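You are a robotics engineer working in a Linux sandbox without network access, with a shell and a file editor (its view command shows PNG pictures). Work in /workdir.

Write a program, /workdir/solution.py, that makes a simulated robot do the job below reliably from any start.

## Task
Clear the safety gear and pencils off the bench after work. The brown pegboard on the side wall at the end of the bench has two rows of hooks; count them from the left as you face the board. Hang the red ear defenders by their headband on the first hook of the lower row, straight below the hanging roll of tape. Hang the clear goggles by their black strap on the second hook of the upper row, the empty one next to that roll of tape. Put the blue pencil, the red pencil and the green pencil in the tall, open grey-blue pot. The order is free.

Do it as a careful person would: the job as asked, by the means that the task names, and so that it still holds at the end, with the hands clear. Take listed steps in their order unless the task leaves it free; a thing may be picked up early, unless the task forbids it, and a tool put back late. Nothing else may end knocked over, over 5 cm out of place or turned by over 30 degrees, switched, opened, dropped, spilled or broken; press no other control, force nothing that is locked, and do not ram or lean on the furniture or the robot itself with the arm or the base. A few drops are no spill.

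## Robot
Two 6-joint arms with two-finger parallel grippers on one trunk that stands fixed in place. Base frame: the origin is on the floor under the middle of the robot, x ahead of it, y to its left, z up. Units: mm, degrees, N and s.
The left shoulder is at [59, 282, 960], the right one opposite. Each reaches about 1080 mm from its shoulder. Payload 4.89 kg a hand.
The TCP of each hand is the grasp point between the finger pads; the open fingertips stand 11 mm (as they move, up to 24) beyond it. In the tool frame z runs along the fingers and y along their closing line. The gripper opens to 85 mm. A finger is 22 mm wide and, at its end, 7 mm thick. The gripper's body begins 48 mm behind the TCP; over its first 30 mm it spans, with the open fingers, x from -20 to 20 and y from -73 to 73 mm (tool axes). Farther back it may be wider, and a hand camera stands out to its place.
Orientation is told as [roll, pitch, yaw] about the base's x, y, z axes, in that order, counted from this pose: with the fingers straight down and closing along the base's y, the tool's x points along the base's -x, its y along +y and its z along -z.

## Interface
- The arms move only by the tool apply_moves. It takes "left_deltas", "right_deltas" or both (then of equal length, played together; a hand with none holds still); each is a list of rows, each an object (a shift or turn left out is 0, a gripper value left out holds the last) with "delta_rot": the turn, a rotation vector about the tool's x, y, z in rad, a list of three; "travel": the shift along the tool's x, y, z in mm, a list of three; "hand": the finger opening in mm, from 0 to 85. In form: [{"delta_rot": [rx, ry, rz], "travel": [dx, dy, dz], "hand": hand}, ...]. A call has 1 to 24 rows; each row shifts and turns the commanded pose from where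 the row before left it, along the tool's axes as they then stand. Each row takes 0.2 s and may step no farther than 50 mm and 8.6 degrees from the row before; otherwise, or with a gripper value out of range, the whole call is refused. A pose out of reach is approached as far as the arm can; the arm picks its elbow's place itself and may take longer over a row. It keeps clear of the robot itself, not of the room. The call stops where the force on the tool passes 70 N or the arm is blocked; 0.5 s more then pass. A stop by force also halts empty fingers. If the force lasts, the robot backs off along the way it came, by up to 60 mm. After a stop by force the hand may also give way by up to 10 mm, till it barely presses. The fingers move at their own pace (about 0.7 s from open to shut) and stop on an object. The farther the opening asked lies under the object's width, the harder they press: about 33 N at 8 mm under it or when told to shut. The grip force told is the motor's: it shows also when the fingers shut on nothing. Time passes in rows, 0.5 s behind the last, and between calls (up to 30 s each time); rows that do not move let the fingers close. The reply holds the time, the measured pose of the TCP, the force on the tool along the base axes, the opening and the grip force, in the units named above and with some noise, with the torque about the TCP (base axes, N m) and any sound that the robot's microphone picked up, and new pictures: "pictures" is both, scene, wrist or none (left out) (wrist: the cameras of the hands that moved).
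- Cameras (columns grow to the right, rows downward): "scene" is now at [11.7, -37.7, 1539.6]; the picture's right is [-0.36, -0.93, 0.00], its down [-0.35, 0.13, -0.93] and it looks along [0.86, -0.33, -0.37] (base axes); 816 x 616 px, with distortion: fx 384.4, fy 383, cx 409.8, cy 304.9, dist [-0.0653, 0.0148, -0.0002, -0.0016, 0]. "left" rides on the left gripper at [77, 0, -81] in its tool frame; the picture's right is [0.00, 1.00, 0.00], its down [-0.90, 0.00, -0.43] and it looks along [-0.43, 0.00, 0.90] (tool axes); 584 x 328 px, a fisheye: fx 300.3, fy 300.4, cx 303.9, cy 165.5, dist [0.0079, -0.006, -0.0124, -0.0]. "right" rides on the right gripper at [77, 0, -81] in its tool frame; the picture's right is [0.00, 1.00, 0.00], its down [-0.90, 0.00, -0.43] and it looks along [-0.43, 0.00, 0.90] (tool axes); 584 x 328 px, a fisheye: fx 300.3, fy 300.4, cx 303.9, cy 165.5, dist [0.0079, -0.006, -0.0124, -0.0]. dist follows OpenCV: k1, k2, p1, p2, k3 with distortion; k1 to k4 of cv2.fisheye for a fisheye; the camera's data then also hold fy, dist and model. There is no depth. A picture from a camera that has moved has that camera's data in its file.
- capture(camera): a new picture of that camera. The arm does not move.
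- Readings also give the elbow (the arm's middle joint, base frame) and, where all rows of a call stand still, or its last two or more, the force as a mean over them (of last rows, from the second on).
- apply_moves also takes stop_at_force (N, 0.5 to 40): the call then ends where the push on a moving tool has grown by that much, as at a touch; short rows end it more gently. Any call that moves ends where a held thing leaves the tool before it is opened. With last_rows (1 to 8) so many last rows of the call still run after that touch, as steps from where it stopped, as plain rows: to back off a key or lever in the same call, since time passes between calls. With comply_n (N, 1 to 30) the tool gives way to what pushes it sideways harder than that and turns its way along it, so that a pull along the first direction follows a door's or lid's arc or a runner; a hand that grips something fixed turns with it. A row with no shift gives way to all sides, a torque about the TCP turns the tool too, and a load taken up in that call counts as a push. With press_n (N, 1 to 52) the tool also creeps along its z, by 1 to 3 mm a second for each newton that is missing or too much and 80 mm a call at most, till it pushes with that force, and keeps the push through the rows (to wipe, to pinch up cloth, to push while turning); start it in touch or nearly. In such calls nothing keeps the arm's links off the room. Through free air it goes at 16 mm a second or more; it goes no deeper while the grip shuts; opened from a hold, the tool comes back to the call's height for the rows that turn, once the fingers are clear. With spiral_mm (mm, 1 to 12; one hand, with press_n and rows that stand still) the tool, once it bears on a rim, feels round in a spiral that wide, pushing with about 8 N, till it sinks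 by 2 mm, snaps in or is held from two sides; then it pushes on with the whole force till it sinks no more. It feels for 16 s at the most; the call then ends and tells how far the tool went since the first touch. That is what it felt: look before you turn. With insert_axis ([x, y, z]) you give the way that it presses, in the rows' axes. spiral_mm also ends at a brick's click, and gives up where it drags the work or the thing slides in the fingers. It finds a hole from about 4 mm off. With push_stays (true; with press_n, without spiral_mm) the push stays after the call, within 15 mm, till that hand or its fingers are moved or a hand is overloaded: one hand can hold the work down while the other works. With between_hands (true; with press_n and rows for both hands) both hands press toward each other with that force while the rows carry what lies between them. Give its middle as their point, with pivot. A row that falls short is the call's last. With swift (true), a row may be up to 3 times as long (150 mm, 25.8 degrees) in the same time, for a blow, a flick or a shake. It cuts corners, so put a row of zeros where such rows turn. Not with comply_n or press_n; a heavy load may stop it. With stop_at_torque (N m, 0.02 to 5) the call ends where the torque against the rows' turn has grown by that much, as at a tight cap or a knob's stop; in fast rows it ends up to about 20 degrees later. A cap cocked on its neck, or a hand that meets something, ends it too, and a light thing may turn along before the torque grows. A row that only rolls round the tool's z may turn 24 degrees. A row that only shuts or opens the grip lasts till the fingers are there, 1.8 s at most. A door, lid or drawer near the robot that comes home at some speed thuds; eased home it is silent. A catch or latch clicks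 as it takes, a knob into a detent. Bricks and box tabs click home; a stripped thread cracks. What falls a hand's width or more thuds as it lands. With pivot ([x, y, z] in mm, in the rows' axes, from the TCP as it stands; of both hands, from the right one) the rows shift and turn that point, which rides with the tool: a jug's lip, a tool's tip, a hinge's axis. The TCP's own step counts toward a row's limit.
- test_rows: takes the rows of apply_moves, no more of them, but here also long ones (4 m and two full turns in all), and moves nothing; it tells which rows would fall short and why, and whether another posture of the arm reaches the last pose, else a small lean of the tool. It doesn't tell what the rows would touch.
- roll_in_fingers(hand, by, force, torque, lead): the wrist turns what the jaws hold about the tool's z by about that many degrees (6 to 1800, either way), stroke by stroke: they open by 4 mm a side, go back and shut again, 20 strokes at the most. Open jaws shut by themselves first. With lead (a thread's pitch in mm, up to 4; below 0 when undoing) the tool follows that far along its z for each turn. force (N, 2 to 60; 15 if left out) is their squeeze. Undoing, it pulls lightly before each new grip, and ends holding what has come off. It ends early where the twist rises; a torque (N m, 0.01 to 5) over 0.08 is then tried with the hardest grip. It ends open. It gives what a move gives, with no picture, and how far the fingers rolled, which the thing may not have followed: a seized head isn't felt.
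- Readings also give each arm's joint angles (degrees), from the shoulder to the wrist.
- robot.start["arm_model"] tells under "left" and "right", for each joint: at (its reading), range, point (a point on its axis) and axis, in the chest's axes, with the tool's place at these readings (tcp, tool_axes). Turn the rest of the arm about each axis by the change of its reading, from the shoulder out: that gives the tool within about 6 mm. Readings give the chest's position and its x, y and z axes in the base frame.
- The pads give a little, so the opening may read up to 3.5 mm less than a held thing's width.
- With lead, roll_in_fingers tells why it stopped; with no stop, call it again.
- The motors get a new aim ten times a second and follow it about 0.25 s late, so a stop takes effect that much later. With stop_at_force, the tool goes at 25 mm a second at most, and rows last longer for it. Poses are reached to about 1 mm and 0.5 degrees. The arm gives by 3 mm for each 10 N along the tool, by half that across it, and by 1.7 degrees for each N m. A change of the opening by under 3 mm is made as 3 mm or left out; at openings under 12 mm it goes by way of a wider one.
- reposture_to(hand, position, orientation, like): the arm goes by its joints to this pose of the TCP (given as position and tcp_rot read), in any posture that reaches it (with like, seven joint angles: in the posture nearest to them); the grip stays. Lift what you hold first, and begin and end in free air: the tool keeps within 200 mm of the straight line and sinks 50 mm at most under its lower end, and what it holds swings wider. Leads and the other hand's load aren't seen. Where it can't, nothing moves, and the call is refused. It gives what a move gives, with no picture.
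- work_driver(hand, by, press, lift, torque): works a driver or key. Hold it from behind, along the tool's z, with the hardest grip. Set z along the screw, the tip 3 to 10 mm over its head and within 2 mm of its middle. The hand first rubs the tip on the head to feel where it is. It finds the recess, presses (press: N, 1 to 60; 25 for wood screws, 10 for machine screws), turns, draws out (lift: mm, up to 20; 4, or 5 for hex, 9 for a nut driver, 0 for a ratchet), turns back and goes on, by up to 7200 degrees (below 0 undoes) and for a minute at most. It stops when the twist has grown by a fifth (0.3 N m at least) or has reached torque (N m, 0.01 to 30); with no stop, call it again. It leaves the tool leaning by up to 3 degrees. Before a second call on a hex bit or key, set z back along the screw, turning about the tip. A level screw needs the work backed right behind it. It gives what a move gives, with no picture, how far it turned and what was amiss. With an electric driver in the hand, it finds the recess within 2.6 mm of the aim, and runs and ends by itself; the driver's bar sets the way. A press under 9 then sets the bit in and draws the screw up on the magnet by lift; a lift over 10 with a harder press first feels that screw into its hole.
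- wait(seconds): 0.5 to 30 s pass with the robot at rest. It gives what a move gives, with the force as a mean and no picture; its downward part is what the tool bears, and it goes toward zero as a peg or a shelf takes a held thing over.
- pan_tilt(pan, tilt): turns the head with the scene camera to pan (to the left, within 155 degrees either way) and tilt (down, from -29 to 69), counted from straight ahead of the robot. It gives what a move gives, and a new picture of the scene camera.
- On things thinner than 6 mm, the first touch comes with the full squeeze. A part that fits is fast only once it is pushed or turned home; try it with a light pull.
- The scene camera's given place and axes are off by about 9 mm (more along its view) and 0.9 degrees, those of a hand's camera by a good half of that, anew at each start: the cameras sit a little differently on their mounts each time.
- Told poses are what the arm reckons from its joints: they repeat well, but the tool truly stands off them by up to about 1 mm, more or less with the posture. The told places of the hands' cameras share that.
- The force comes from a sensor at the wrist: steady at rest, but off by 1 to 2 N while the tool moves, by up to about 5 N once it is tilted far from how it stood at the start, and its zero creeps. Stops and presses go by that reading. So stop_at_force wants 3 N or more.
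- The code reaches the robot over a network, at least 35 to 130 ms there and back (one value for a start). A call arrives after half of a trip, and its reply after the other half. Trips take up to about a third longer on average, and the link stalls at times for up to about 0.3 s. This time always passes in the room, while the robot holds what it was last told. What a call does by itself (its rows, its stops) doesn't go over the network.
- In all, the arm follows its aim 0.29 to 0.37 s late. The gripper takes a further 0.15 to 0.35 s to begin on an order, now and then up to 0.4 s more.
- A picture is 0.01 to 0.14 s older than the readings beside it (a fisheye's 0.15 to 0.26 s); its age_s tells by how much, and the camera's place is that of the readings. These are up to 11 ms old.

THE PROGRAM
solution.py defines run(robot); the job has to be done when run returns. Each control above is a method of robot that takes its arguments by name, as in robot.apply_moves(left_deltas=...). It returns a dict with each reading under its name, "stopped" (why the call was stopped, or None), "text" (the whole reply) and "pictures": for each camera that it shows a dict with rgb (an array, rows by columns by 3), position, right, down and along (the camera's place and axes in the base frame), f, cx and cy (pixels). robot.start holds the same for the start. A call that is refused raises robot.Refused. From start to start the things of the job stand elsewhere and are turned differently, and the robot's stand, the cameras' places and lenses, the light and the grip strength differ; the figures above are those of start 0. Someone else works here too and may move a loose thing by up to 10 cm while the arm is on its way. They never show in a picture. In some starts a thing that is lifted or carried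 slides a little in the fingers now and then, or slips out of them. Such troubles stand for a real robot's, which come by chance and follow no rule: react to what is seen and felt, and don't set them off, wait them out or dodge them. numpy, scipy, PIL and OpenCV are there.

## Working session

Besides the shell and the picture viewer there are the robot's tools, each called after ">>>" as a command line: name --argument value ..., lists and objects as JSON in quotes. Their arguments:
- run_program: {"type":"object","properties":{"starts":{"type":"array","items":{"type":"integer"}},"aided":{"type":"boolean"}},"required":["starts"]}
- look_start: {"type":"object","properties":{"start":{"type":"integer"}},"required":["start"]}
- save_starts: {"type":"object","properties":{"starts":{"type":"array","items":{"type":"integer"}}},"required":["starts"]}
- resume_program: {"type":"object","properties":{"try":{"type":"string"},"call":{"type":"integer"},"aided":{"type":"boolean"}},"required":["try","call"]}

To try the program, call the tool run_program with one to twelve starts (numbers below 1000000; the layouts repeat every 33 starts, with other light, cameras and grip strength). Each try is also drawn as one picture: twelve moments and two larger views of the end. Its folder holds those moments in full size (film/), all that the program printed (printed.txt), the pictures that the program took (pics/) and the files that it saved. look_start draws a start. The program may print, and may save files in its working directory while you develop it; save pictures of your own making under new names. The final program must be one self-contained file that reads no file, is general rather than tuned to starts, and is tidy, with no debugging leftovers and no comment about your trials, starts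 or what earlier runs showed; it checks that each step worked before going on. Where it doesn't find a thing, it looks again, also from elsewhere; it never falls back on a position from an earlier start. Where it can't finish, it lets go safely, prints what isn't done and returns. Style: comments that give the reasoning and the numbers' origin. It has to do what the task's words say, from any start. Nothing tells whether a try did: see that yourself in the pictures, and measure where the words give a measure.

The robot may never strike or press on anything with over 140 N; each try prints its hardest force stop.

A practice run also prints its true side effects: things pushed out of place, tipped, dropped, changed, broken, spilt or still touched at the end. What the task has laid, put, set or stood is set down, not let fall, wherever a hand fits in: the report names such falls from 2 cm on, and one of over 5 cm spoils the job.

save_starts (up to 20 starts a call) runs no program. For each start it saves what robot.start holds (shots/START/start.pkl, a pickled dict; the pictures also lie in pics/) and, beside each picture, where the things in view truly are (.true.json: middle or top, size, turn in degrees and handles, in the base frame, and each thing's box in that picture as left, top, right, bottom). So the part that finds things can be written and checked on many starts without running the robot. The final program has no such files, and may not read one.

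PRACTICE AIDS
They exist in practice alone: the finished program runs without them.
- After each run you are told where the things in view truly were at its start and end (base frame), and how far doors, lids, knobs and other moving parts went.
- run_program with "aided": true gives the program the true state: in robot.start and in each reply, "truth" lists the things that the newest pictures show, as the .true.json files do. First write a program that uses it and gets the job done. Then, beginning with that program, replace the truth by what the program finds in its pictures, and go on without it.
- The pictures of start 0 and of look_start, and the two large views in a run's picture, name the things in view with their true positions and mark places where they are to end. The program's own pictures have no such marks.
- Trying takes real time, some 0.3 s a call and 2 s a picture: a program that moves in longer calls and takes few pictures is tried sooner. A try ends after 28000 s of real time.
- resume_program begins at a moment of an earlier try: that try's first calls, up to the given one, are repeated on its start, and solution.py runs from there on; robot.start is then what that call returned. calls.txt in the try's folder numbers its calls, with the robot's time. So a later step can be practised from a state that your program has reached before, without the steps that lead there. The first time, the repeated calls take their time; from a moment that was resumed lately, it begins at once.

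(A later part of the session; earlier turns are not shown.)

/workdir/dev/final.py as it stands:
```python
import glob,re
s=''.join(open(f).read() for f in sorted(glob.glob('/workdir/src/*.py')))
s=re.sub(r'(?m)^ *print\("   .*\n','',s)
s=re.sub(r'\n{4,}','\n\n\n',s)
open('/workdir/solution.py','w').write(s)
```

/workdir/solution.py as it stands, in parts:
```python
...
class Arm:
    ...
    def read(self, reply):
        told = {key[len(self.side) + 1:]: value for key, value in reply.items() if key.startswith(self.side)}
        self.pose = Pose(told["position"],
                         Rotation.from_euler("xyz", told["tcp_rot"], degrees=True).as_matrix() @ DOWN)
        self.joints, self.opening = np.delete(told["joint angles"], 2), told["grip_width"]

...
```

```bash
cd /workdir && python dev/final.py && wc -l solution.py && python -c "import ast;ast.parse(open('solution.py').read())" && sed -n 1,420p solution.py
```

```text
1641 solution.py
"""Hang the ear defenders and the goggles on the pegboard; stand three pencils in the pot.

Plan: calibrate both hand cameras on their own fingertips, map the bench by stereo, find the two
hooks, then pick and place one thing at a time. Each thing is found again just before it is
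gripped, each placing is felt and then looked at, and what failed is tried again.
Units: mm, degrees and N, in the base frame unless said otherwise.
"""
import itertools

import cv2
import numpy as np
from scipy import ndimage
from scipy.optimize import minimize
from scipy.spatial import ConvexHull, cKDTree
from scipy.spatial.transform import Rotation

X, Y, Z = np.eye(3)


class Failed(Exception):
    """A step did not work; the text tells which."""


# ---------------------------------------------------------------- geometry

def unit(v):
    v = np.asarray(v, float)
    return v / np.linalg.norm(v, axis=-1, keepdims=True)


def turn(axis, degrees):
    return cv2.Rodrigues(unit(axis) * np.radians(degrees))[0]


def heading(azimuth, elevation=0.0):
    a, e = np.radians([azimuth, elevation])
    return np.array([np.cos(a) * np.cos(e), np.sin(a) * np.cos(e), np.sin(e)])


def axes_from(z, x):
    """Right-handed axes (columns) with this z, and their x as near to the given x as can be."""
    z = unit(z)
    x = unit(x - z * (x @ z))
    return np.column_stack([x, np.cross(z, x), z])


def grid(*ranges):
    return np.stack(np.meshgrid(*ranges, indexing="ij"), -1).reshape(-1, len(ranges)).astype(float)


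def maximise(score, start, steps):
    """Local search from start; steps give the scale of each variable."""
    start = np.asarray(start, float)
    simplex = np.vstack([np.zeros(len(start)), np.eye(len(start))])
    found = minimize(lambda v: -score(start + v * steps), simplex[0], method="Nelder-Mead",
                     options=dict(initial_simplex=simplex, xatol=0.03, fatol=1e-4))
    return start + found.x * steps, -found.fun


class Pose:
    """A place p and axes R (columns). pose(points) maps from its frame; a * b chains two."""

    def __init__(self, p, R):
        self.p, self.R = np.asarray(p, float), np.asarray(R, float)

    def __call__(self, points):
        return np.asarray(points, float) @ self.R.T + self.p

    def __mul__(self, other):
        return Pose(self(other.p), self.R @ other.R)

    def inverse(self):
        return Pose(-self.R.T @ self.p, self.R.T)

    def shifted(self, by):
        return Pose(self.p + by, self.R)

    def backed(self, by):
        """Drawn back along its own z."""
        return self.shifted(-by * self.R[:, 2])

    def nudged(self, change):
        """Shifted along, then turned about, its own axes: six numbers."""
        return self * Pose(change[:3], cv2.Rodrigues(np.radians(change[3:]))[0])

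    def gap(self, other):
        """Distance and angle to another pose."""
        cosine = (np.trace(self.R.T @ other.R) - 1) / 2
        return np.linalg.norm(self.p - other.p), np.degrees(np.arccos(np.clip(cosine, -1, 1)))

    def toward(self, other, share):
        swing = Rotation.from_matrix(self.R.T @ other.R).as_rotvec()
        return Pose(self.p + share * (other.p - self.p), self.R @ cv2.Rodrigues(swing * share)[0])


DOWN = np.diag([-1.0, 1.0, -1.0])    # tool axes at roll = pitch = yaw = 0
# The hand camera in the tool frame (robot's data); its axes are the picture's right, down, along.
HAND_CAMERA = Pose([77, 0, -81], axes_from([-0.43, 0, 0.90], Y))


def aim_camera(eye, along, top):
    """The tool pose that puts its camera at eye, looking along, the picture's top toward top."""
    return Pose(eye, axes_from(along, np.cross(along, top))) * HAND_CAMERA.inverse()


# ---------------------------------------------------------------- gripper shape

PAD_HALF = 11.0    # a finger is 22 mm wide


def tip_reach(opening):
    """The fingertips swing on an arc: 11 mm beyond the TCP when open, 24 mm when shut."""
    return 24.0 - 13.0 * (max(opening - 10.0, 0.0) / 75.0) ** 2


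def finger_boxes(opening):
    """Boxes (low corner, high corner; tool frame) round pad, finger back and links of each side."""
    inner, tip = opening / 2, tip_reach(opening)
    boxes = [((-PAD_HALF, inner, tip - 38), (PAD_HALF, inner + 8, tip)),
             ((-8, inner, tip - 38), (8, inner + 15, tip - 10)),
             ((-15, inner, -48), (15, inner + 28, tip - 38)),
             ((-20, 0, -78), (20, 63 + opening / 8.5, -48))]
    boxes = np.array(boxes, float)
    return np.vstack([boxes, boxes * [1, -1, 1]])


# Behind the palm, from pictures: the round wrist (three boxes), a housing and the camera's stalk.
WRIST_BOXES = np.array([((-39, -20, -242), (39, 20, -78)), ((-20, -39, -242), (20, 39, -78)),
                        ((-31, -31, -242), (31, 31, -78)), ((-62, -18, -115), (-30, 18, -78)),
                        ((35, -16, -116), (100, 16, -72))], float)


def hand_boxes(opening):
    return np.vstack([finger_boxes(opening), WRIST_BOXES])


def box_corners(boxes):
    """The eight corners of each box, in one list."""
    low, high = np.reshape(boxes, (-1, 2, 1, 3)).swapaxes(0, 1)
    return (low + (high - low) * grid([0, 1], [0, 1], [0, 1])).reshape(-1, 3)


def hand_gap(points, tool, opening, far=40.0):
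    """The least distance, up to far, from the points to the hand; below 0 if one is inside it."""
    boxes, local = hand_boxes(opening), tool.inverse()(points)
    local = local[((local > boxes.min((0, 1)) - far) & (local < boxes.max((0, 1)) + far)).all(1)]
    beyond = np.abs(local[:, None] - boxes.mean(1)) - np.ptp(boxes, axis=1) / 2
    return (np.linalg.norm(np.maximum(beyond, 0), axis=2) + np.minimum(beyond.max(2), 0)).min(initial=far)


# ---------------------------------------------------------------- cameras

class View:
    """A hand camera's picture. mount corrects its told place; tool and opening mask the fingers."""

    def __init__(self, picture, mount, tool, opening):
        self.rgb = np.asarray(picture["rgb"], np.float32)
        axes = np.column_stack([picture["right"], picture["down"], picture["along"]])
        self.told = Pose(picture["position"], Rotation.from_matrix(axes).as_matrix())
        self.pose, self.tool = self.told.nudged(mount), tool
        self.K = np.array([[picture["f"], 0, picture["cx"]], [0, picture["fy"], picture["cy"]], [0, 0, 1.0]])
        self.dist = np.asarray(picture["dist"], float)
        # Log brightness: its differences do not depend on the exposure.
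        self.shade = np.log(self.rgb.max(2) + 10)
        # The pixels to be used. The lens's image circle ends a little over one focal length out.
        self.open = np.zeros(self.shade.shape, np.uint8)
        cv2.circle(self.open, (int(picture["cx"]), int(picture["cy"])), int(picture["f"]), 1, -1)
        for box in finger_boxes(opening):
            self.hide(tool(box_corners(box)))

    def hide(self, corners):
        """Marks what a convex body covers, and 3 px round it, as not to be used."""
        hull = cv2.convexHull(np.round(self.project(corners)).astype(np.int32))
        cv2.fillConvexPoly(self.open, hull, 0)
        cv2.polylines(self.open, [hull], True, 0, 6)

    def project(self, points, pose=None):
        """Pixels of the points by OpenCV's fisheye model, optionally from another camera pose."""
        pose, d = pose or self.pose, self.dist
        x, y, z = np.moveaxis((points - pose.p) @ pose.R, -1, 0)
        r = np.hypot(x, y) + 1e-9
        t = np.minimum(np.arctan2(r, z), 1.4)    # beyond this the polynomial would fold back
        t2 = t * t
        k = t * (1 + t2 * (d[0] + t2 * (d[1] + t2 * (d[2] + t2 * d[3])))) / r
        return np.stack([self.K[0, 0] * k * x + self.K[0, 2], self.K[1, 1] * k * y + self.K[1, 2]], -1)

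    def rays(self, pixels):
        flat = cv2.fisheye.undistortPoints(np.asarray(pixels, float).reshape(-1, 1, 2), self.K, self.dist)[:, 0]
        return unit(np.column_stack([flat, np.ones(len(flat))]) @ self.pose.R.T)

    def sees(self, pixels):
        return sample(self.open, pixels, cv2.BORDER_CONSTANT) > 0


def sample(image, pixels, border=cv2.BORDER_REPLICATE):
    """The image at pixel places of any shape (laid out in rows, as cv2.remap wants them)."""
    shape, count = pixels.shape[:-1], pixels[..., 0].size
    rows = np.zeros((-(-count // 256) * 256, 2), np.float32)
    rows[:count] = pixels.reshape(-1, 2)
    values = cv2.remap(image, rows.reshape(-1, 256, 2), None, cv2.INTER_LINEAR, borderMode=border)
    return values.reshape((-1,) + image.shape[2:])[:count].reshape(shape + image.shape[2:])


def blur(image, sigma):
    return cv2.GaussianBlur(image, (0, 0), sigma)


def normals_of(tangents):
    return unit(tangents + 1e-9)[..., ::-1] * [1, -1]


# Straight pieces of one fully open finger's outline as its camera sees it (tool frame): the pad's
# end, its far edge, the finger's back, the tip and the knuckle.
FINGER_EDGES = np.array([[(8, 42.6, 11.3), (-6, 42.6, 11.3)], [(-10.2, 42.6, 4), (-10.2, 42.6, -23)],
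                         [(6.5, 57, -2), (6.5, 57, -19)], [(11, 46, 10), (11, 43, 10)],
                         [(13.5, 52, -28), (13.5, 55, -30)]])


def calibrate(views):
    """How a hand camera sits off its told place, from the dark open fingers against the room.

    Shift and roll are found. What is left, about 0.5 degrees of tilt, is then nil at the
    fingertips and 1 mm at twice their distance.
    """
    view = views[0]
    shade = np.log(np.mean([v.rgb.mean(2) for v in views], 0) + 10)
    share = np.linspace(0, 1, 6)[:, None, None]
    ends = [(FINGER_EDGES[:, 0] * (1 - s) + FINGER_EDGES[:, 1] * s).reshape(-1, 3)
            for s in (share, share + 0.01)]
    points, ahead = (np.vstack([e, e * [1, -1, 1]]) for e in ends)
    inside = view.tool(np.sign(points) * [0, 45, 0] - 12 * Z)
    points, pixels = view.tool(points), view.project(view.tool(points))
    out = normals_of(view.project(view.tool(ahead)) - pixels)
    out *= np.sign(((pixels - view.project(inside)) * out).sum(1))[:, None]

    def contrast(image, at, reach):
        return np.tanh(2 * (sample(image, at + reach * out) - sample(image, at - reach * out))).mean(-1)

    # Three times the stated error: 12 mm across the view, more along it.
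    shifts = grid(np.arange(-12, 13), np.arange(-12, 13), np.arange(-20, 21, 2))
    rough = contrast(blur(shade, 1.5), view.project(points - (shifts @ view.told.R.T)[:, None]), 2.5)
    sharp = blur(shade, 0.8)

    def mount(v):
        return np.r_[v[:3], 0, 0, v[3]]

    best, _ = maximise(lambda v: contrast(sharp, view.project(points, view.told.nudged(mount(v))), 1.0),
                       np.r_[shifts[rough.argmax()], 0], np.array([0.7, 0.7, 1.5, 0.5]))
    return mount(best)


# ---------------------------------------------------------------- stereo map of the bench

def stereo_points(views):
    """3-D points on edges and texture, from views that differ only by shifts across their axis.

    All are redrawn as pinhole pictures with the same axes; a depth is then a plain shift between
    two of them, and the depth at which the neighbours match best is taken.
    """
    R, focal, (width, height) = views[0].pose.R, 290.0, (600, 370)
    rows, cols = np.mgrid[:height, :width]
    centre = np.array([width / 2, height / 2 + 10])
    rays = np.dstack([(cols - centre[0]) / focal, (rows - centre[1]) / focal, np.ones(rows.shape)]) @ R.T
    window, flat = (7, 7), []
    for view in views:
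        pixels = view.project(view.pose.p + rays)
        image = blur(sample(np.log(view.rgb.mean(2) + 20), pixels), 0.8)
        image -= blur(image, 3)
        # Contrast is levelled, down to a floor of 2 % that keeps the grain from matching.
        image /= np.sqrt(cv2.blur(image * image, window) + 0.02 ** 2)
        flat.append(image * cv2.erode(view.sees(pixels).astype(np.uint8), np.ones((5, 5))))
    energy = [np.sqrt(cv2.blur(image * image, window) + 0.03) for image in flat]
    nearness = np.linspace(1 / 800, 1 / 330, 100)    # about a pixel a step at the longest baseline
    clouds = []
    for ref, view in enumerate(views):
        offsets = [(view.pose.p - other.pose.p) @ R for other in views]
        neighbours = np.argsort(np.linalg.norm(offsets, axis=1))[1:5]
        match = np.empty((len(nearness), height, width), np.float32)
        for k, near in enumerate(nearness):
            scores = []
            for i in neighbours:
                warp = np.column_stack([np.eye(2), -focal * near * offsets[i][:2]])
                image = cv2.warpAffine(flat[i], warp, (width, height))
                scale = cv2.warpAffine(energy[i], warp, (width, height), borderValue=1)
                scores.append(cv2.blur(flat[ref] * image, window) / (scale * energy[ref]))
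            # The worst neighbour is left out: the point may be hidden from it.
            mean = (sum(scores) - np.minimum.reduce(scores)) / (len(scores) - 1)
            match[k] = 0.7 * mean + 0.3 * cv2.blur(mean, (15, 15))
        best, top = match.argmax(0), match.max(0)
        inner = np.clip(best, 1, len(nearness) - 2)
        before, after = match[inner - 1, rows, cols], match[inner + 1, rows, cols]
        fine = inner + np.clip((after - before) / (2 * (2 * top - before - after) + 1e-6), -1, 1)
        match[np.abs(np.arange(len(nearness))[:, None, None] - best) <= 4] = -1
        sure = (top > 0.42) & (top - match.max(0) > 0.06) & (np.abs(flat[ref]) > 0.4) & (best == inner)
        depth = 1 / np.interp(fine[sure], np.arange(len(nearness)), nearness)
        clouds.append(view.pose.p + rays[sure] * depth[:, None])
    # A point counts when two more views have found points of their own within 5 mm of it.
    trees = [cKDTree(cloud) for cloud in clouds]
    return np.vstack([cloud[sum(tree.query(cloud, k=2, distance_upper_bound=5)[0][:, 1] < 5
                                for tree in trees) >= 3] for cloud in clouds])


def bench_height(points):
    """Stains, pencils and the bench's own edge make its top the commonest height."""
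    counts, edges = np.histogram(points[:, 2], np.arange(600, 1100, 1.0))
    level = edges[ndimage.gaussian_filter1d(counts.astype(float), 2).argmax()] + 0.5
    return float(np.median(points[np.abs(points[:, 2] - level) < 4, 2]))


def standing_obstacles(points, bench, known):
    """What else stands on the bench, as columns of points 6 mm apart down to its top.

    known lists the point sets of the things that will move; whatever lies on them is dropped.
    So are false matches: clumps that are tiny, or small and afloat.
    """
    points = points[points[:, 2] > bench + 12]
    for shape in known:
        sides = ConvexHull(shape[:, :2]).equations
        beside = (points[:, :2] @ sides[:, :2].T + sides[:, 2]).max(1) > 16
        points = points[beside | (points[:, 2] > shape[:, 2].max() + 25)]
    corner = np.r_[points[:, :2].min(0), bench]
    cells = np.unique(np.round((points - corner) / 6).astype(int), axis=0)
    filled = np.zeros(cells.max(0) + 1, bool)
    filled[tuple(cells.T)] = True
    labels, count = ndimage.label(filled, np.ones((3, 3, 3)))
    label = labels[tuple(cells.T)]
    size, lowest = np.bincount(label), ndimage.minimum(cells[:, 2], label, np.arange(count + 1))
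    filled[tuple(cells.T)] = ((size > 60) & (lowest < 6) | (size > 200))[label]
    solid = np.maximum.accumulate(filled[..., ::-1], axis=2)[..., ::-1]
    return corner + 6.0 * np.argwhere(solid & ~ndimage.binary_erosion(solid, iterations=2))

# ---------------------------------------------------------------- pegboard and hooks

def brown(view):
    red, green, blue = np.moveaxis(blur(view.rgb, 1.0) + 5, -1, 0)
    return ((red > 1.5 * blue) & (red > 1.15 * green) & (green > 1.1 * blue)).astype(np.float32)


def find_board(views):
    """The pegboard's frame: x to the right as one faces it, y into it, z up.

    It is the upright plane on which the holes that the first view shows fall on those of the
    others. Unequal baselines rule out the matches that are one hole off.
    """
    first, disc = views[0], np.ones((9, 9), np.uint8)
    inside = cv2.erode(cv2.morphologyEx(brown(first), cv2.MORPH_CLOSE, disc) * first.open, disc)
    count, labels, stats, _ = cv2.connectedComponentsWithStats(inside.astype(np.uint8))
    if count < 2 or stats[1:, 4].max() < 5000:
        raise Failed("no pegboard in view")
    pixels = np.argwhere(labels == 1 + stats[1:, 4].argmax())[::11, ::-1].astype(float)
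    rays = first.rays(pixels)
    middle = unit(rays.mean(0))

    def frame(v):
        into = heading(v[1])
        return Pose((first.pose.p + v[0] * middle), np.column_stack([np.cross(into, Z), into, Z]))

    def agreement(v, spots):
        board = frame(v)
        points = first.pose.p + rays * (v[0] * (middle @ board.R[:, 1]) / (rays @ board.R[:, 1]))[:, None]
        mine, total = sample(spots[0], pixels), 0.0
        for view, image in zip(views[1:], spots[1:]):
            at = view.project(points)
            other = sample(image, at) * view.sees(at)
            total += mine @ other / (np.linalg.norm(mine) * np.linalg.norm(other) + 1e-6)
        return total / (len(views) - 1)

    def holes(sigma):
        return [np.clip(blur(v.shade, sigma) - blur(v.shade, 3 * sigma), -0.1, 0.1) for v in views]

    rough, sharp = holes(2.0), holes(1.2)
    # The side wall is on the robot's right, at most 20 degrees off square.
    start = max(grid(np.arange(250, 800, 8), np.arange(-110, -69, 2)), key=lambda v: agreement(v, rough))
    best, score = maximise(lambda v: agreement(v, sharp), start, np.array([3, 1]))
    if score < 0.25:
        raise Failed("the pegboard's holes do not match between views")
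    return frame(best)


def find_tape(views, board):
    """The middle of the roll of tape (board frame): a pale ring, 76 and 112 mm across, round brown."""
    places = grid(np.arange(-450, 450, 4), [-25], np.arange(-350, 350, 4))
    angles = np.radians(np.arange(0, 360, 15))
    circle = np.column_stack([np.cos(angles), 0 * angles, np.sin(angles)])
    score = np.zeros(len(places))
    for view in views:
        image = blur(brown(view), 2)
        for radius, weight in ((12, 1.0), (47, -1.5), (75, 0.5)):
            at = view.project(board(places[:, None] + radius * circle))
            score += weight * np.where(view.sees(at), sample(image, at), 0.5).mean(1) / len(views)
    if score.max() < 0.5:
        raise Failed("no roll of tape on the pegboard")
    return places[score.argmax()] * [1, 0, 1]


class Hook:
    """A wire hook. Its frame is the board's, moved to where the stem would meet the board."""

    WIRE = 2.3               # its radius
    SEAT, BED = 45.0, 7.0    # where a band is to rest: out from the board, and over the root
    # Measured on pictures: the back wire's top, the root, the knee and the upturned tip's end.
    BACK, ROOT, KNEE, TIP = np.array([(0, -5, 16), (0, -5, 0), (0, -77, 2), (0, -85, 21)], float)
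    PLATE = np.array([16.5, 0, 13]), np.array([0, -2, 8])    # a double hook's: half size, middle

    def __init__(self, prongs):
        self.prongs, self.pose = prongs, None

    def wires(self):
        """Each straight piece as (start, end, whether it is the stem)."""
        return [(a + x * X, b + x * X, stem) for x in self.prongs for a, b, stem in
                ((self.ROOT, self.BACK, False), (self.ROOT, self.KNEE, True), (self.KNEE, self.TIP, False))]

    def points(self):
        return self.pose(np.vstack([np.linspace(a, b, 16) for a, b, _ in self.wires()]))

    def scores(self, views, images, board, places):
        """How well the hook fits at each place (board frame). The steel mirrors the room: upright
        parts are bluer than the board, while the stem mirrors the board and is browner still."""
        terms = []
        for view, (blue, tint) in zip(views, images):
```

```bash
cd /workdir && sed -n 420,860p solution.py
```

```text
        for view, (blue, tint) in zip(views, images):
            for a, b, stem in self.wires():
                at = view.project(board(places[:, None] + np.linspace(a, b, 10)[1:-1]))
                range_ = np.linalg.norm(board(places[0]) - view.pose.p)
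                side = normals_of(at[:, -1:] - at[:, :1]) * max(2.5, 2 * self.WIRE * view.K[0, 0] / range_)
                image = -tint if stem else blue
                ridge = sample(image, at) - (sample(image, at + side) + sample(image, at - side)) / 2
                terms.append((np.tanh(3 * ridge) * view.sees(at)).mean(1))
            if len(self.prongs) > 1:
                half, middle = self.PLATE
                rim = np.array([(i, 0, k) for i in (-1, -0.5, 0, 0.5, 1) for k in (-1, 0, 1)
                                if 1 in (abs(i), abs(k))])
                inner, outer = (view.project(board(places[:, None] + middle + rim * (half + d))) for d in (-2, 3))
                edge = np.tanh(3 * (sample(blue, inner) - sample(blue, outer))) * view.sees(inner)
                terms += [edge.mean(1)] * 2
        return np.mean(terms, 0)

    def search(self, views, board, low, high, step):
        """The best pose between two corners (board frame), and its score.
        What the corners agree on is taken as known."""
        images = [(blur(np.log(v.rgb[..., 2] + 10), 1.0),
                   blur(np.log((v.rgb[..., 2] + 10) / (v.rgb[..., 0] + 10)), 1.0)) for v in views]
        places = grid(*(np.arange(a, b + 0.1, step) for a, b in zip(low, high)))
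        start = places[self.scores(views, images, board, places).argmax()]
        best, score = maximise(lambda v: self.scores(views, images, board, v[None])[0], start, np.sign(high - low))
        return Pose(board(best), board.R), score


# ---------------------------------------------------------------- the things to clear away
# Each has a name, a pose and points on its surface (own frame). find() searches the bench between
# two corners, refit() corrects the pose from a close view; both keep the old pose and return False
# if the thing is not there.

def standing_at(v):
    """The pose of a thing on the bench from x, y, z and its turn about the vertical."""
    return Pose(v[:3], turn(Z, v[3]))


def ball(centre, radii):
    """Points spread over an ellipsoid."""
    return centre + radii * np.array([heading(a, e) for e in range(-80, 81, 20) for a in range(0, 360, 18)])


class Gear:
    """A thing with a stiff dark loop to hang it by.

    Its frame, as it lies: origin on the bench under the loop's apex, x out through the apex, z up.
    The loop is an arc of an ellipse whose plane dips toward the apex; the band leans by itself
    and thins toward its ends.
    """

    ARC = 105    # the dark part reaches this far to each side of the apex

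    def __init__(self, name, half_span, depth, dip, lean, width, thickness, body, red, holds):
        self.name, self.pose, self.red, self.holds = name, None, red, holds
        self.half_span, self.depth, self.thickness = half_span, depth, thickness
        self.outward, self.apex = heading(0, -dip), width / 2 * Z
        self.across = heading(0, 90 - lean)    # along the band's width
        self.upward = heading(0, -lean)        # square to the band at the apex
        angles = np.linspace(-self.ARC, self.ARC, 31)
        self.line = np.array([self.middle(a) for a in angles])
        self.normals = np.array([self.normal(a) for a in angles])
        thick = self.normals * np.maximum(thickness * (1 - 0.55 * (angles / self.ARC) ** 2), 2)[:, None]
        outline = np.array([(1, 0.8), (0, 1), (-1, 0.8), (-1, -0.8), (0, -1), (1, -0.8)]) / 2
        self.sections = (self.line[:, None] + outline[:, :1] * thick[:, None]
                         + outline[:, 1:] * width * self.across)
        self.body, self.points = body, np.vstack([self.sections.reshape(-1, 3), body])

    def middle(self, angle):
        c, s, _ = heading(angle)
        return self.apex + self.depth * (c - 1) * self.outward + self.half_span * s * Y

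    def normal(self, angle):
        c, s, _ = heading(angle)
        return unit(c / (self.depth * self.outward @ self.upward) * self.upward + s / self.half_span * Y)

    def grips(self):
        """Ways to pinch the band from above, as (tool pose in own frame, opening, cost).

        The fingers sit well to one side of the apex, which has to stay free for the hook. The
        camera is on the apex's side; the hand may lean in the pads' plane.
        """
        for side, (rank, angle), lean in itertools.product((-1, 1), enumerate(self.holds), (12, 0, 24, -12, -24)):
            to_apex = -side * np.cross(self.across, self.normal(side * angle))
            R = axes_from(-self.across, to_apex) @ turn(Y, lean)
            grip = Pose(self.middle(side * angle) - 6 * R[:, 2], R)
            lowest = min(grip(box_corners(finger_boxes(opening)))[:, 2].min() for opening in (0, 30))
            for opening in (30, 22):    # the fingertips stay 3 mm over the bench
                yield (grip.shifted(max(0, 3 - lowest) * self.across), opening,
                       0.3 * rank + (abs(lean - 6) / 25) ** 2 + (30 - opening) / 10)

    def hanging(self, hook, swing=np.zeros(3), lift=0.0, out=Hook.SEAT):
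        """Its pose with the apex lift above the hook's stem and out from the board, turned about
        the apex by swing (a rotation vector in the board's axes).

        Its weight comes under the apex at 8 to 14 degrees off the plane it lay in. At 5 degrees
        it has more room to the board, and settles by only a little.
        """
        apex = Pose([0, -out, Hook.BED + self.thickness / 2 + lift], np.eye(3)).nudged(np.r_[0, 0, 0, swing])
        R = np.column_stack([Z, -X, -Y]) @ turn(Y, -5)
        return hook.pose * apex * Pose(-R @ self.apex, R)

    def contrast(self, views, shades, pose, reach):
        """How much lighter it is just outside both outlines of the loop, on average over the part
        in view: 0.3 to 0.8 at the right pose, about 0 elsewhere."""
        total = count = 0.0
        for view, shade in zip(views, shades):
            at = view.project(pose(self.sections))
            middle = at.mean(1)
            side = normals_of(np.gradient(middle, axis=0))
            spread = ((at - middle[:, None]) * side[:, None]).sum(2)
            low, high = spread.min(1), spread.max(1)
            inset = np.minimum(reach, (high - low) / 2)
            probes = middle + np.array([low - reach, low + inset, high + reach, high - inset])[..., None] * side
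            a, b, c, d = sample(shade, probes)
            seen = view.sees(probes).all(0)
            total, count = total + (np.tanh(2 * (a - b)) + np.tanh(2 * (c - d))) @ seen / 2, count + seen.sum()
        return total / max(count, 14)

    def fit(self, views, posed, spread, starts=None):
        """Fits the loop's outline, coarse to fine. posed(v) is the pose for the variables v, which
        are expected within spread of 0. Returns the pose and its contrast."""
        spread = np.asarray(spread, float)
        best = None
        for sigma, reach in ((2.5, 4.0), (1.3, 2.2), (0.7, 1.4)):
            shades = [blur(v.shade, sigma) for v in views]

            def score(v):
                return self.contrast(views, shades, posed(v), reach) - 0.02 * ((v / spread) ** 2).sum()

            if best is None:
                best = 0 * spread if starts is None else max(starts, key=score)
            best, _ = maximise(score, best, spread * sigma / 8)
        return posed(best), self.contrast(views, shades, posed(best), reach)

    def lying_fit(self, views, pose):
        # Turning about the loop's own middle keeps the turn and the shifts apart in the search.
        hub = Pose(-self.depth * X, np.eye(3))
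        return self.fit(views, lambda v: (pose * hub).nudged(np.r_[v[:2], 0, 0, 0, v[2]]) * hub.inverse(),
                        [12, 12, 7], grid(np.arange(-9, 10, 3), np.arange(-9, 10, 3), [0]))

    def refit(self, views):
        pose, score = self.lying_fit(views, self.pose)
        there = score > 0.16    # against its own shadow the band gives 0.25, the bare bench 0.05
        if there:
            self.pose = pose
        return there

    def held_fit(self, view, held):
        """Where it now sits in the tool frame, and the fit's contrast; it may have slid or turned
        between the pads."""
        pinch = Pose(8 * Z, np.eye(3))
        pose, score = self.fit([view], lambda v: view.tool * pinch.nudged(v) * pinch.inverse() * held,
                               [5, 2, 6, 4, 14, 8],
                               grid([0], [0], [-6, 0, 6, 12], [0], np.arange(-39, 40, 3), np.arange(-12, 13, 3)))
        return view.tool.inverse() * pose, score

    def hangs_on(self, hook, view):
        """Whether the view shows the loop at rest on the hook."""
        apex = Pose(self.apex, np.eye(3))
        hung = self.hanging(hook, 6 * Z) * apex
        _, score = self.fit([view], lambda v: hung.nudged(v) * apex.inverse(), [3, 8, 10, 14, 8, 8],
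                            grid([-3, 0, 3], [-6, 0, 6], [-10, 0, 10], [-14, 0, 14], [-6, 0, 6], [-5, 0, 5]))
        return score > 0.25

    def find(self, views, bench, low, high):
        cell, margin = 4.0, 220
        xs, ys = (np.arange(a - margin, b + margin, cell) for a, b in zip(low, high))
        disc = cv2.getStructuringElement(cv2.MORPH_ELLIPSE, (25, 25))
        darks = [np.minimum(blur(cv2.morphologyEx(v.shade, cv2.MORPH_BLACKHAT, disc), 1.0), 0.6) for v in views]
        reds = [np.clip(np.log((v.rgb[..., 0] + 10) / (v.rgb[..., 1] + 10)) - 0.2, 0, 0.6) for v in views]
        layers = {}

        def layer(images, z):
            """What the views agree on in the level plane z above the bench."""
            key = id(images), round(z / 5)
            if key not in layers:
                pixels = [v.project(grid(xs, ys, [bench + 5 * key[1]])) for v in views]
                seen = np.array([v.sees(at) for v, at in zip(views, pixels)])
                total = sum(sample(image, at) * s for image, at, s in zip(images, pixels, seen))
                layers[key] = (total / np.maximum(seen.sum(0), len(views) / 2)).reshape(len(xs), len(ys))
            return layers[key]

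        # Dark on the loop and not dark beside it; red on the cups. That gives about 0.5 each.
        probes = [(darks, self.line, 1.0), (darks, self.line + 22 * self.normals, -0.35),
                  (darks, self.line - 22 * self.normals, -0.35)]
        if len(self.red):
            probes.append((reds, self.red, 1.0))
        pad, found = int(margin / cell), []
        for yaw in range(0, 360, 5):
            score = 0.0
            for images, points, weight in probes:
                for point in points @ turn(Z, yaw).T:
                    i, j = np.round(point[:2] / cell).astype(int) + pad
                    score = score + weight / len(points) * layer(images, point[2])[
                        i:i + len(xs) - 2 * pad, j:j + len(ys) - 2 * pad]
            i, j = np.unravel_index(score.argmax(), score.shape)
            found.append((score.max(), xs[i + pad], ys[j + pad], yaw))
        rough, x, y, yaw = max(found)
        pose, score = self.lying_fit(views, standing_at([x, y, bench, yaw]))
        # The cups vouch for the headband; the strap has only its own, sharper, outline.
        there = rough > 0.68 if len(self.red) else rough > 0.3 and score > 0.4
        if there:
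            self.pose = pose
        return there


def ear_defenders():
    """Sizes from pictures: a padded band on a 107 mm circle, and two cups 100 x 56 x 82 mm."""
    cups = [ball(np.array([-138, y, 42]), np.array([50, 28, 41])) for y in (-34, 34)]
    return Gear("ear defenders", half_span=53.5, depth=54, dip=12, lean=13, width=34, thickness=9,
                body=np.vstack(cups), red=grid([-160, -138, -116], [-42, 42], [58]), holds=(57, 66, 76))


def goggles():
    """Sizes from pictures: a 20 mm strap that slopes down from a frame 164 mm wide and 76 high."""
    frame = [np.array([-82, 0, z]) - [depth, 80, 0] * heading(a)
             for a in range(-90, 91, 6) for depth in (45, 76) for z in (2, 20, 38, 57, 76)]
    return Gear("goggles", half_span=80.5, depth=60.5, dip=20, lean=0, width=21, thickness=2,
                body=np.array(frame), red=np.empty((0, 3)), holds=(52, 42, 64))


class Pot:
    """Its frame: origin at the middle of its foot."""

    RADIUS, HEIGHT, FLOOR = 50.0, 140.0, 6.0
    SLACK = 14.0    # views from different sides put it up to 8 mm apart; more than this is a move

    def __init__(self):
        self.name, self.pose = "pot", None
        self.points = np.array([self.RADIUS * heading(a) + z * Z for a in range(0, 360, 8)
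                                for z in np.linspace(0, self.HEIGHT, 18)])
        self.others = cKDTree(np.empty((0, 3)))    # points on what else stands on the bench

    def outline(self, view, feet):
        """Pixels on the rim (36 first), the foot's front and the two sides, with outward normals."""
        toward = (view.pose.p - feet.mean(0)) * [1, 1, 0]
        graze = np.arccos(min(1.0, self.RADIUS / np.linalg.norm(toward)))
        angle = np.r_[np.radians(np.arange(0, 360, 10)), np.linspace(-graze, graze, 12), np.repeat([graze, -graze], 9)]
        height = np.r_[[self.HEIGHT] * 36, [0] * 12, np.tile(np.linspace(10, self.HEIGHT - 10, 9), 2)]
        out = np.outer(np.cos(angle), unit(toward)) + np.outer(np.sin(angle), np.cross(Z, unit(toward)))
        along = np.vstack([np.cross(Z, out[:48]), [Z] * 18])
        points = feet[:, None] + self.RADIUS * out + np.outer(height, Z)
        points[:, :36] -= 1.5 * out[:36]    # the middle of the 3 mm wall
        at = view.project(points)
        side = normals_of(view.project(points + along) - at)
        return at, side * np.sign(((view.project(points + out) - at) * side).sum(-1, keepdims=True))

    def scores(self, views, colours, feet, reach):
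        """For each place: a pale rim all round a darker mouth, an outline, and a bluish body."""
        core = np.array([32 * heading(a) + z * Z for a in range(0, 360, 72) for z in (20, 55, 90, 125)])
        rim = edge = seen = blue = shown = 0.0
        for view, colour in zip(views, colours):
            (at, out), inside = self.outline(view, feet), view.project(feet[:, None] + core)
            on, inner, outer = (sample(colour, at + k * reach * out) for k in (0, -1.6, 1.3))
            visible, body = view.sees(at), sample(colour, inside)
            rim = rim + np.tanh(5 * (on - inner)[..., 1]) * visible
            edge = edge + np.tanh(2 * np.linalg.norm(outer - inner, axis=-1)) * visible
            blue = blue + np.clip((body[..., 2] - body[..., 0] + 0.05) / 0.12, 0, 1) * view.sees(inside)
            seen, shown = seen + visible, shown + view.sees(inside)
        least = max(1, len(views) / 3)    # what is hardly in view must not score high
        arcs = rim[:, :36].reshape(-1, 6, 6).sum(2) / np.maximum(seen[:, :36].reshape(-1, 6, 6).sum(2), 4 * least)
        edge = edge.sum(1) / np.maximum(seen.sum(1), 44 * least)
        bluish = np.minimum(blue.sum(1) / np.maximum(shown.sum(1), 1) / 0.6, 1)
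        return (np.sort(arcs, 1)[:, :5].mean(1) + edge) / 2 * bluish

    def find(self, views, bench, low, high):
        rough, sharp = ([blur(np.log(v.rgb + 10), sigma) for v in views] for sigma in (1.6, 0.9))
        feet = grid(np.arange(low[0], high[0], 4), np.arange(low[1], high[1], 4), [bench])
        feet = feet[self.others.query(feet + 50 * Z, distance_upper_bound=30)[0] > 30]
        # The outline depends a little on where the pot stands, so it is scored patch by patch.
        patch = (feet[:, 0] // 80) * 1000 + feet[:, 1] // 80
        score = np.empty(len(feet))
        for key in np.unique(patch):
            score[patch == key] = self.scores(views, rough, feet[patch == key], 2.5)
        best, top = maximise(lambda v: self.scores(views, sharp, np.r_[v, bench][None], 1.6)[0],
                             feet[score.argmax(), :2], np.array([2, 2]))
        # The pot gives 0.45 to 0.9, the machines up to 0.45. A best match that lies just where the
        # pot was is the pot, even if a hand hides part of it.
        stayed = self.pose is not None and np.linalg.norm(best - self.pose.p[:2]) < self.SLACK
        there = (score.max() + top) / 2 > (0.3 if stayed else 0.5)
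        if there:
            self.pose = standing_at([*best, bench, 0])
        return there

    def refit(self, views):
        foot = self.pose.p
        return self.find(views, foot[2], foot - 120, foot + 120)


class Pencil:
    """Its frame: origin at the blunt end of its axis, x toward the point, z up as it lies."""

    LENGTH, PAINTED, RADIUS = 175.0, 157.0, 3.6

    def __init__(self, colour):
        self.colour, self.name, self.pose = colour, colour + " pencil", None
        self.points = grid(np.linspace(0, self.LENGTH, 36), [-self.RADIUS, self.RADIUS], [1])
        self.body = np.empty((0, 3))    # no part of it is in the way of its own grips
        self.others = cKDTree(np.empty((0, 3)))    # points on what else stands on the bench

    def grips(self):
        """Ways to pinch it near an end, as (tool pose in own frame, opening, cost).

        The pot is only 35 mm shorter than the pencil, so the nearer the end, the lower it can be
        set down. The camera is on the free end's side. The pads must reach under the pencil's
        axis, 3.6 mm over the bench: so the hand leans only along the pencil, and not far.
        """
        for (at, yaw, cost), lean, opening in itertools.product(
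                ((13, 0, 0), (148, 180, 0.8), (28, 0, 1.5)), (6, 0, 14, -8), (22, 16)):
            R = turn(Z, yaw) @ axes_from(-Z, X) @ turn(Y, lean)
            # The pads meet the pencil at their lowest corner when they lean, else at their middle.
            grip = Pose(at * X - R @ [-lean / 3, 0, tip_reach(7) - 3], R)
            yield self.on_bench(grip, 7), opening, cost + ((lean - 6) / 12) ** 2 + (22 - opening) / 8

    def on_bench(self, tool, opening):
        """The tool pose (own frame) raised or lowered till the fingers just touch the bench."""
        return tool.shifted(-(tool(box_corners(finger_boxes(opening)))[:, 2].min() + self.RADIUS) * Z)

    def rakes(self, at, way):
        """Ways to push it sideways at this place with the shut fingertips, as (tool pose, cost).

        Their leading edge comes down behind it, or with less room on its shoulder, and the hand
        leans the way it will go. The pads' flat sides push best. The fingers' backs need 6 mm less
        room, but they are bevelled, and leaning farther they would ride over it.
        """
        styles = ([(roll, lean, PAD_HALF, lean / 40) for roll in (0, 180) for lean in (8, 20, 32)]
                  + [(roll, 28, 7, 2) for roll in (-90, 90)])
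        for (roll, lean, half, cost), behind in itertools.product(styles, (8, 4, 0)):
            leaning = turn(np.cross(Z, way), lean)
            edge = leaning @ (half * way - tip_reach(0) * Z)
            tool = Pose(at * X - behind * way - edge, leaning @ axes_from(-Z, turn(Z, roll) @ way))
            yield self.on_bench(tool, 0), cost + (8 - behind) / 4

    def pushed(self, at, shift):
        """Its pose after such a push: it swings about its farther end."""
        hinge = Pose(self.LENGTH * (at < self.LENGTH / 2) * X, np.eye(3))
        angle = np.degrees(np.arctan(shift[1] / (at - hinge.p[0])))
        return self.pose * hinge * standing_at([0, 0, 0, angle]) * hinge.inverse()

    def ends(self, held):
        """The gripped end and the free end, in the tool frame."""
        return sorted(held([0 * X, self.LENGTH * X]), key=np.linalg.norm)

    def upright(self, held, end, azimuth, tilt):
        """The tool pose that puts the free end at end, with the hand pointing along the azimuth
        and the pencil's top tilted that way."""
        top, foot = self.ends(held)
        R = (axes_from(-heading(azimuth, 90 - tilt), heading(azimuth))
             @ axes_from(foot - top, np.cross(foot - top, Y)).T)
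        return Pose(end - R @ foot, R)

    def paint(self, view):
        """How strongly each pixel has this pencil's colour; about 0 on the bench."""
        red, green, blue = np.moveaxis(np.log(blur(view.rgb, 0.6) + 15), -1, 0)
        return {"red": red - green - np.abs(green - blue), "blue": blue - np.maximum(green, red),
                "green": 2 * np.minimum(green - red, green - blue)}[self.colour]

    def strip(self, views, images, pose, along, across):
        """The views' middle value on a patch of the pencil's frame; NaN where none sees it."""
        points = pose(grid(along, across, [0]))
        values = []
        for view, image in zip(views, images):
            at = view.project(points)
            values.append(np.ma.masked_array(sample(image, at), ~view.sees(at)))
        return np.ma.median(np.ma.stack(values), 0).filled(np.nan).reshape(len(along), len(across))

    def hidden(self, views, points):
        """Which of the points lie behind something else in half of the views or more."""
        sights = [points[:, None] + unit(v.pose.p - points)[:, None] * np.arange(8, 200, 6)[:, None] for v in views]
        return np.mean([(self.others.query(s, distance_upper_bound=6)[0] < 6).any(1) for s in sights], 0) >= 0.5

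    def aligned(self, views, pose):
        """The pose with its axis on the streak of paint and its ends on the paint's ends; None
        unless most of the length in view is painted."""
        paints = [self.paint(v) for v in views]
        along, across = np.arange(-30, self.PAINTED + 31, 1.0), np.arange(-14, 14.1, 0.5)
        body = (along > 8) & (along < self.PAINTED - 8)
        for _ in range(3):
            patch = self.strip(views, paints, pose, along, across)
            seen = np.isfinite(patch).all(1)
            if (seen & body).sum() < 30:
                return None
            patch = np.nan_to_num(patch)
            patch -= np.percentile(patch, 25, axis=1, keepdims=True)
            peak = patch.max(1)
            level = max(np.percentile(peak[seen & body], 60), 0.2)
            seen &= (peak > 0.35 * level) | ~self.hidden(views, pose(np.outer(along, X)))
            rows = seen & body & (peak > 0.35 * level)
            if rows.sum() < 25:
                return None
            weight = np.clip(patch[rows] - 0.6 * peak[rows, None], 0, None)
            slope, offset = np.polyfit(along[rows], weight @ across / weight.sum(1), 1)
            pose = pose * standing_at([0, offset, 0, np.degrees(np.arctan(slope))])
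        # Slide a bar of the painted length along the axis; what is hidden counts neither way. Glare
        # may whiten one of its faces, so the best painted one counts.
        painted = np.clip(patch[:, np.abs(across) < 4].max(1) / level - 0.35, -0.35, 0.35) * seen
        slides = np.arange(-28, 29)
        fits = [painted[(along >= s) & (along < s + self.PAINTED)].sum() - 0.01 * abs(s) for s in slides]
        slide = slides[np.argmax(fits)]
        return pose * Pose(slide * X, np.eye(3)) if rows.sum() > 0.8 * (seen & body).sum() and abs(slide) < 28 else None

    def refit(self, views):
        pose = self.aligned(views, self.pose)
        self.pose = pose or self.pose
        return pose is not None

    def find(self, views, bench, low, high):
        """Looks for a thin, long streak of the colour: it scores about 0.3, a paint stain 0.1."""
        cell = 2.0
        xs, ys = (np.arange(a - 90, b + 90, cell) for a, b in zip(low, high))
        paints = [self.paint(v) for v in views]
        flat = np.nan_to_num(self.strip(views, paints, Pose((bench + self.RADIUS) * Z, np.eye(3)), xs, ys))
        offsets = grid(np.arange(-42, 43), np.arange(-42, 43)) * cell
        found = []
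        for yaw in range(0, 180, 3):
            d, n = heading(yaw)[:2], heading(yaw + 90)[:2]
            # A streak stands out on both sides, 10 mm away; a wide patch of the colour does not.
            sides = [cv2.warpAffine(flat, np.column_stack([np.eye(2), s * 10 / cell * n[::-1]]), flat.shape[::-1])
                     for s in (-1, 1)]
            ridge = np.clip(flat - np.maximum(*sides), -0.1, 0.3)
            line = (np.abs(offsets @ d) < self.PAINTED / 2) * np.exp(-(offsets @ n / 2) ** 2)
            score = cv2.filter2D(ridge, -1, (line / line.sum()).reshape(85, 85), borderType=cv2.BORDER_CONSTANT)
            i, j = np.unravel_index(score.argmax(), score.shape)
            found.append((score.max(), xs[i], ys[j], yaw))
        score, x, y, yaw = max(found)
        middle = standing_at([x, y, bench + self.RADIUS, yaw])
        pose = self.aligned(views, middle * Pose(-self.PAINTED / 2 * X, np.eye(3))) if score > 0.14 else None
        if pose is None:
            return False
        # The point is at the end where bare wood, yellower than the bench, follows the paint.
        channel = 1 if self.colour == "red" else 0    # one in which the paint's blur looks least like wood
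        woods = [np.log((v.rgb[..., channel] + 15) / (v.rgb[..., 2] + 15)) for v in views]

        def wood(end):
            patch = self.strip(views, woods, end, self.PAINTED + np.arange(4, 12), [-8, -1, 0, 1, 8])
            return np.nan_to_num(patch[:, 1:4].mean() - patch[:, ::4].mean(), nan=0.04)

        self.pose = max(pose, pose * standing_at([self.PAINTED, 0, 0, 180]), key=wood)
        return True
```

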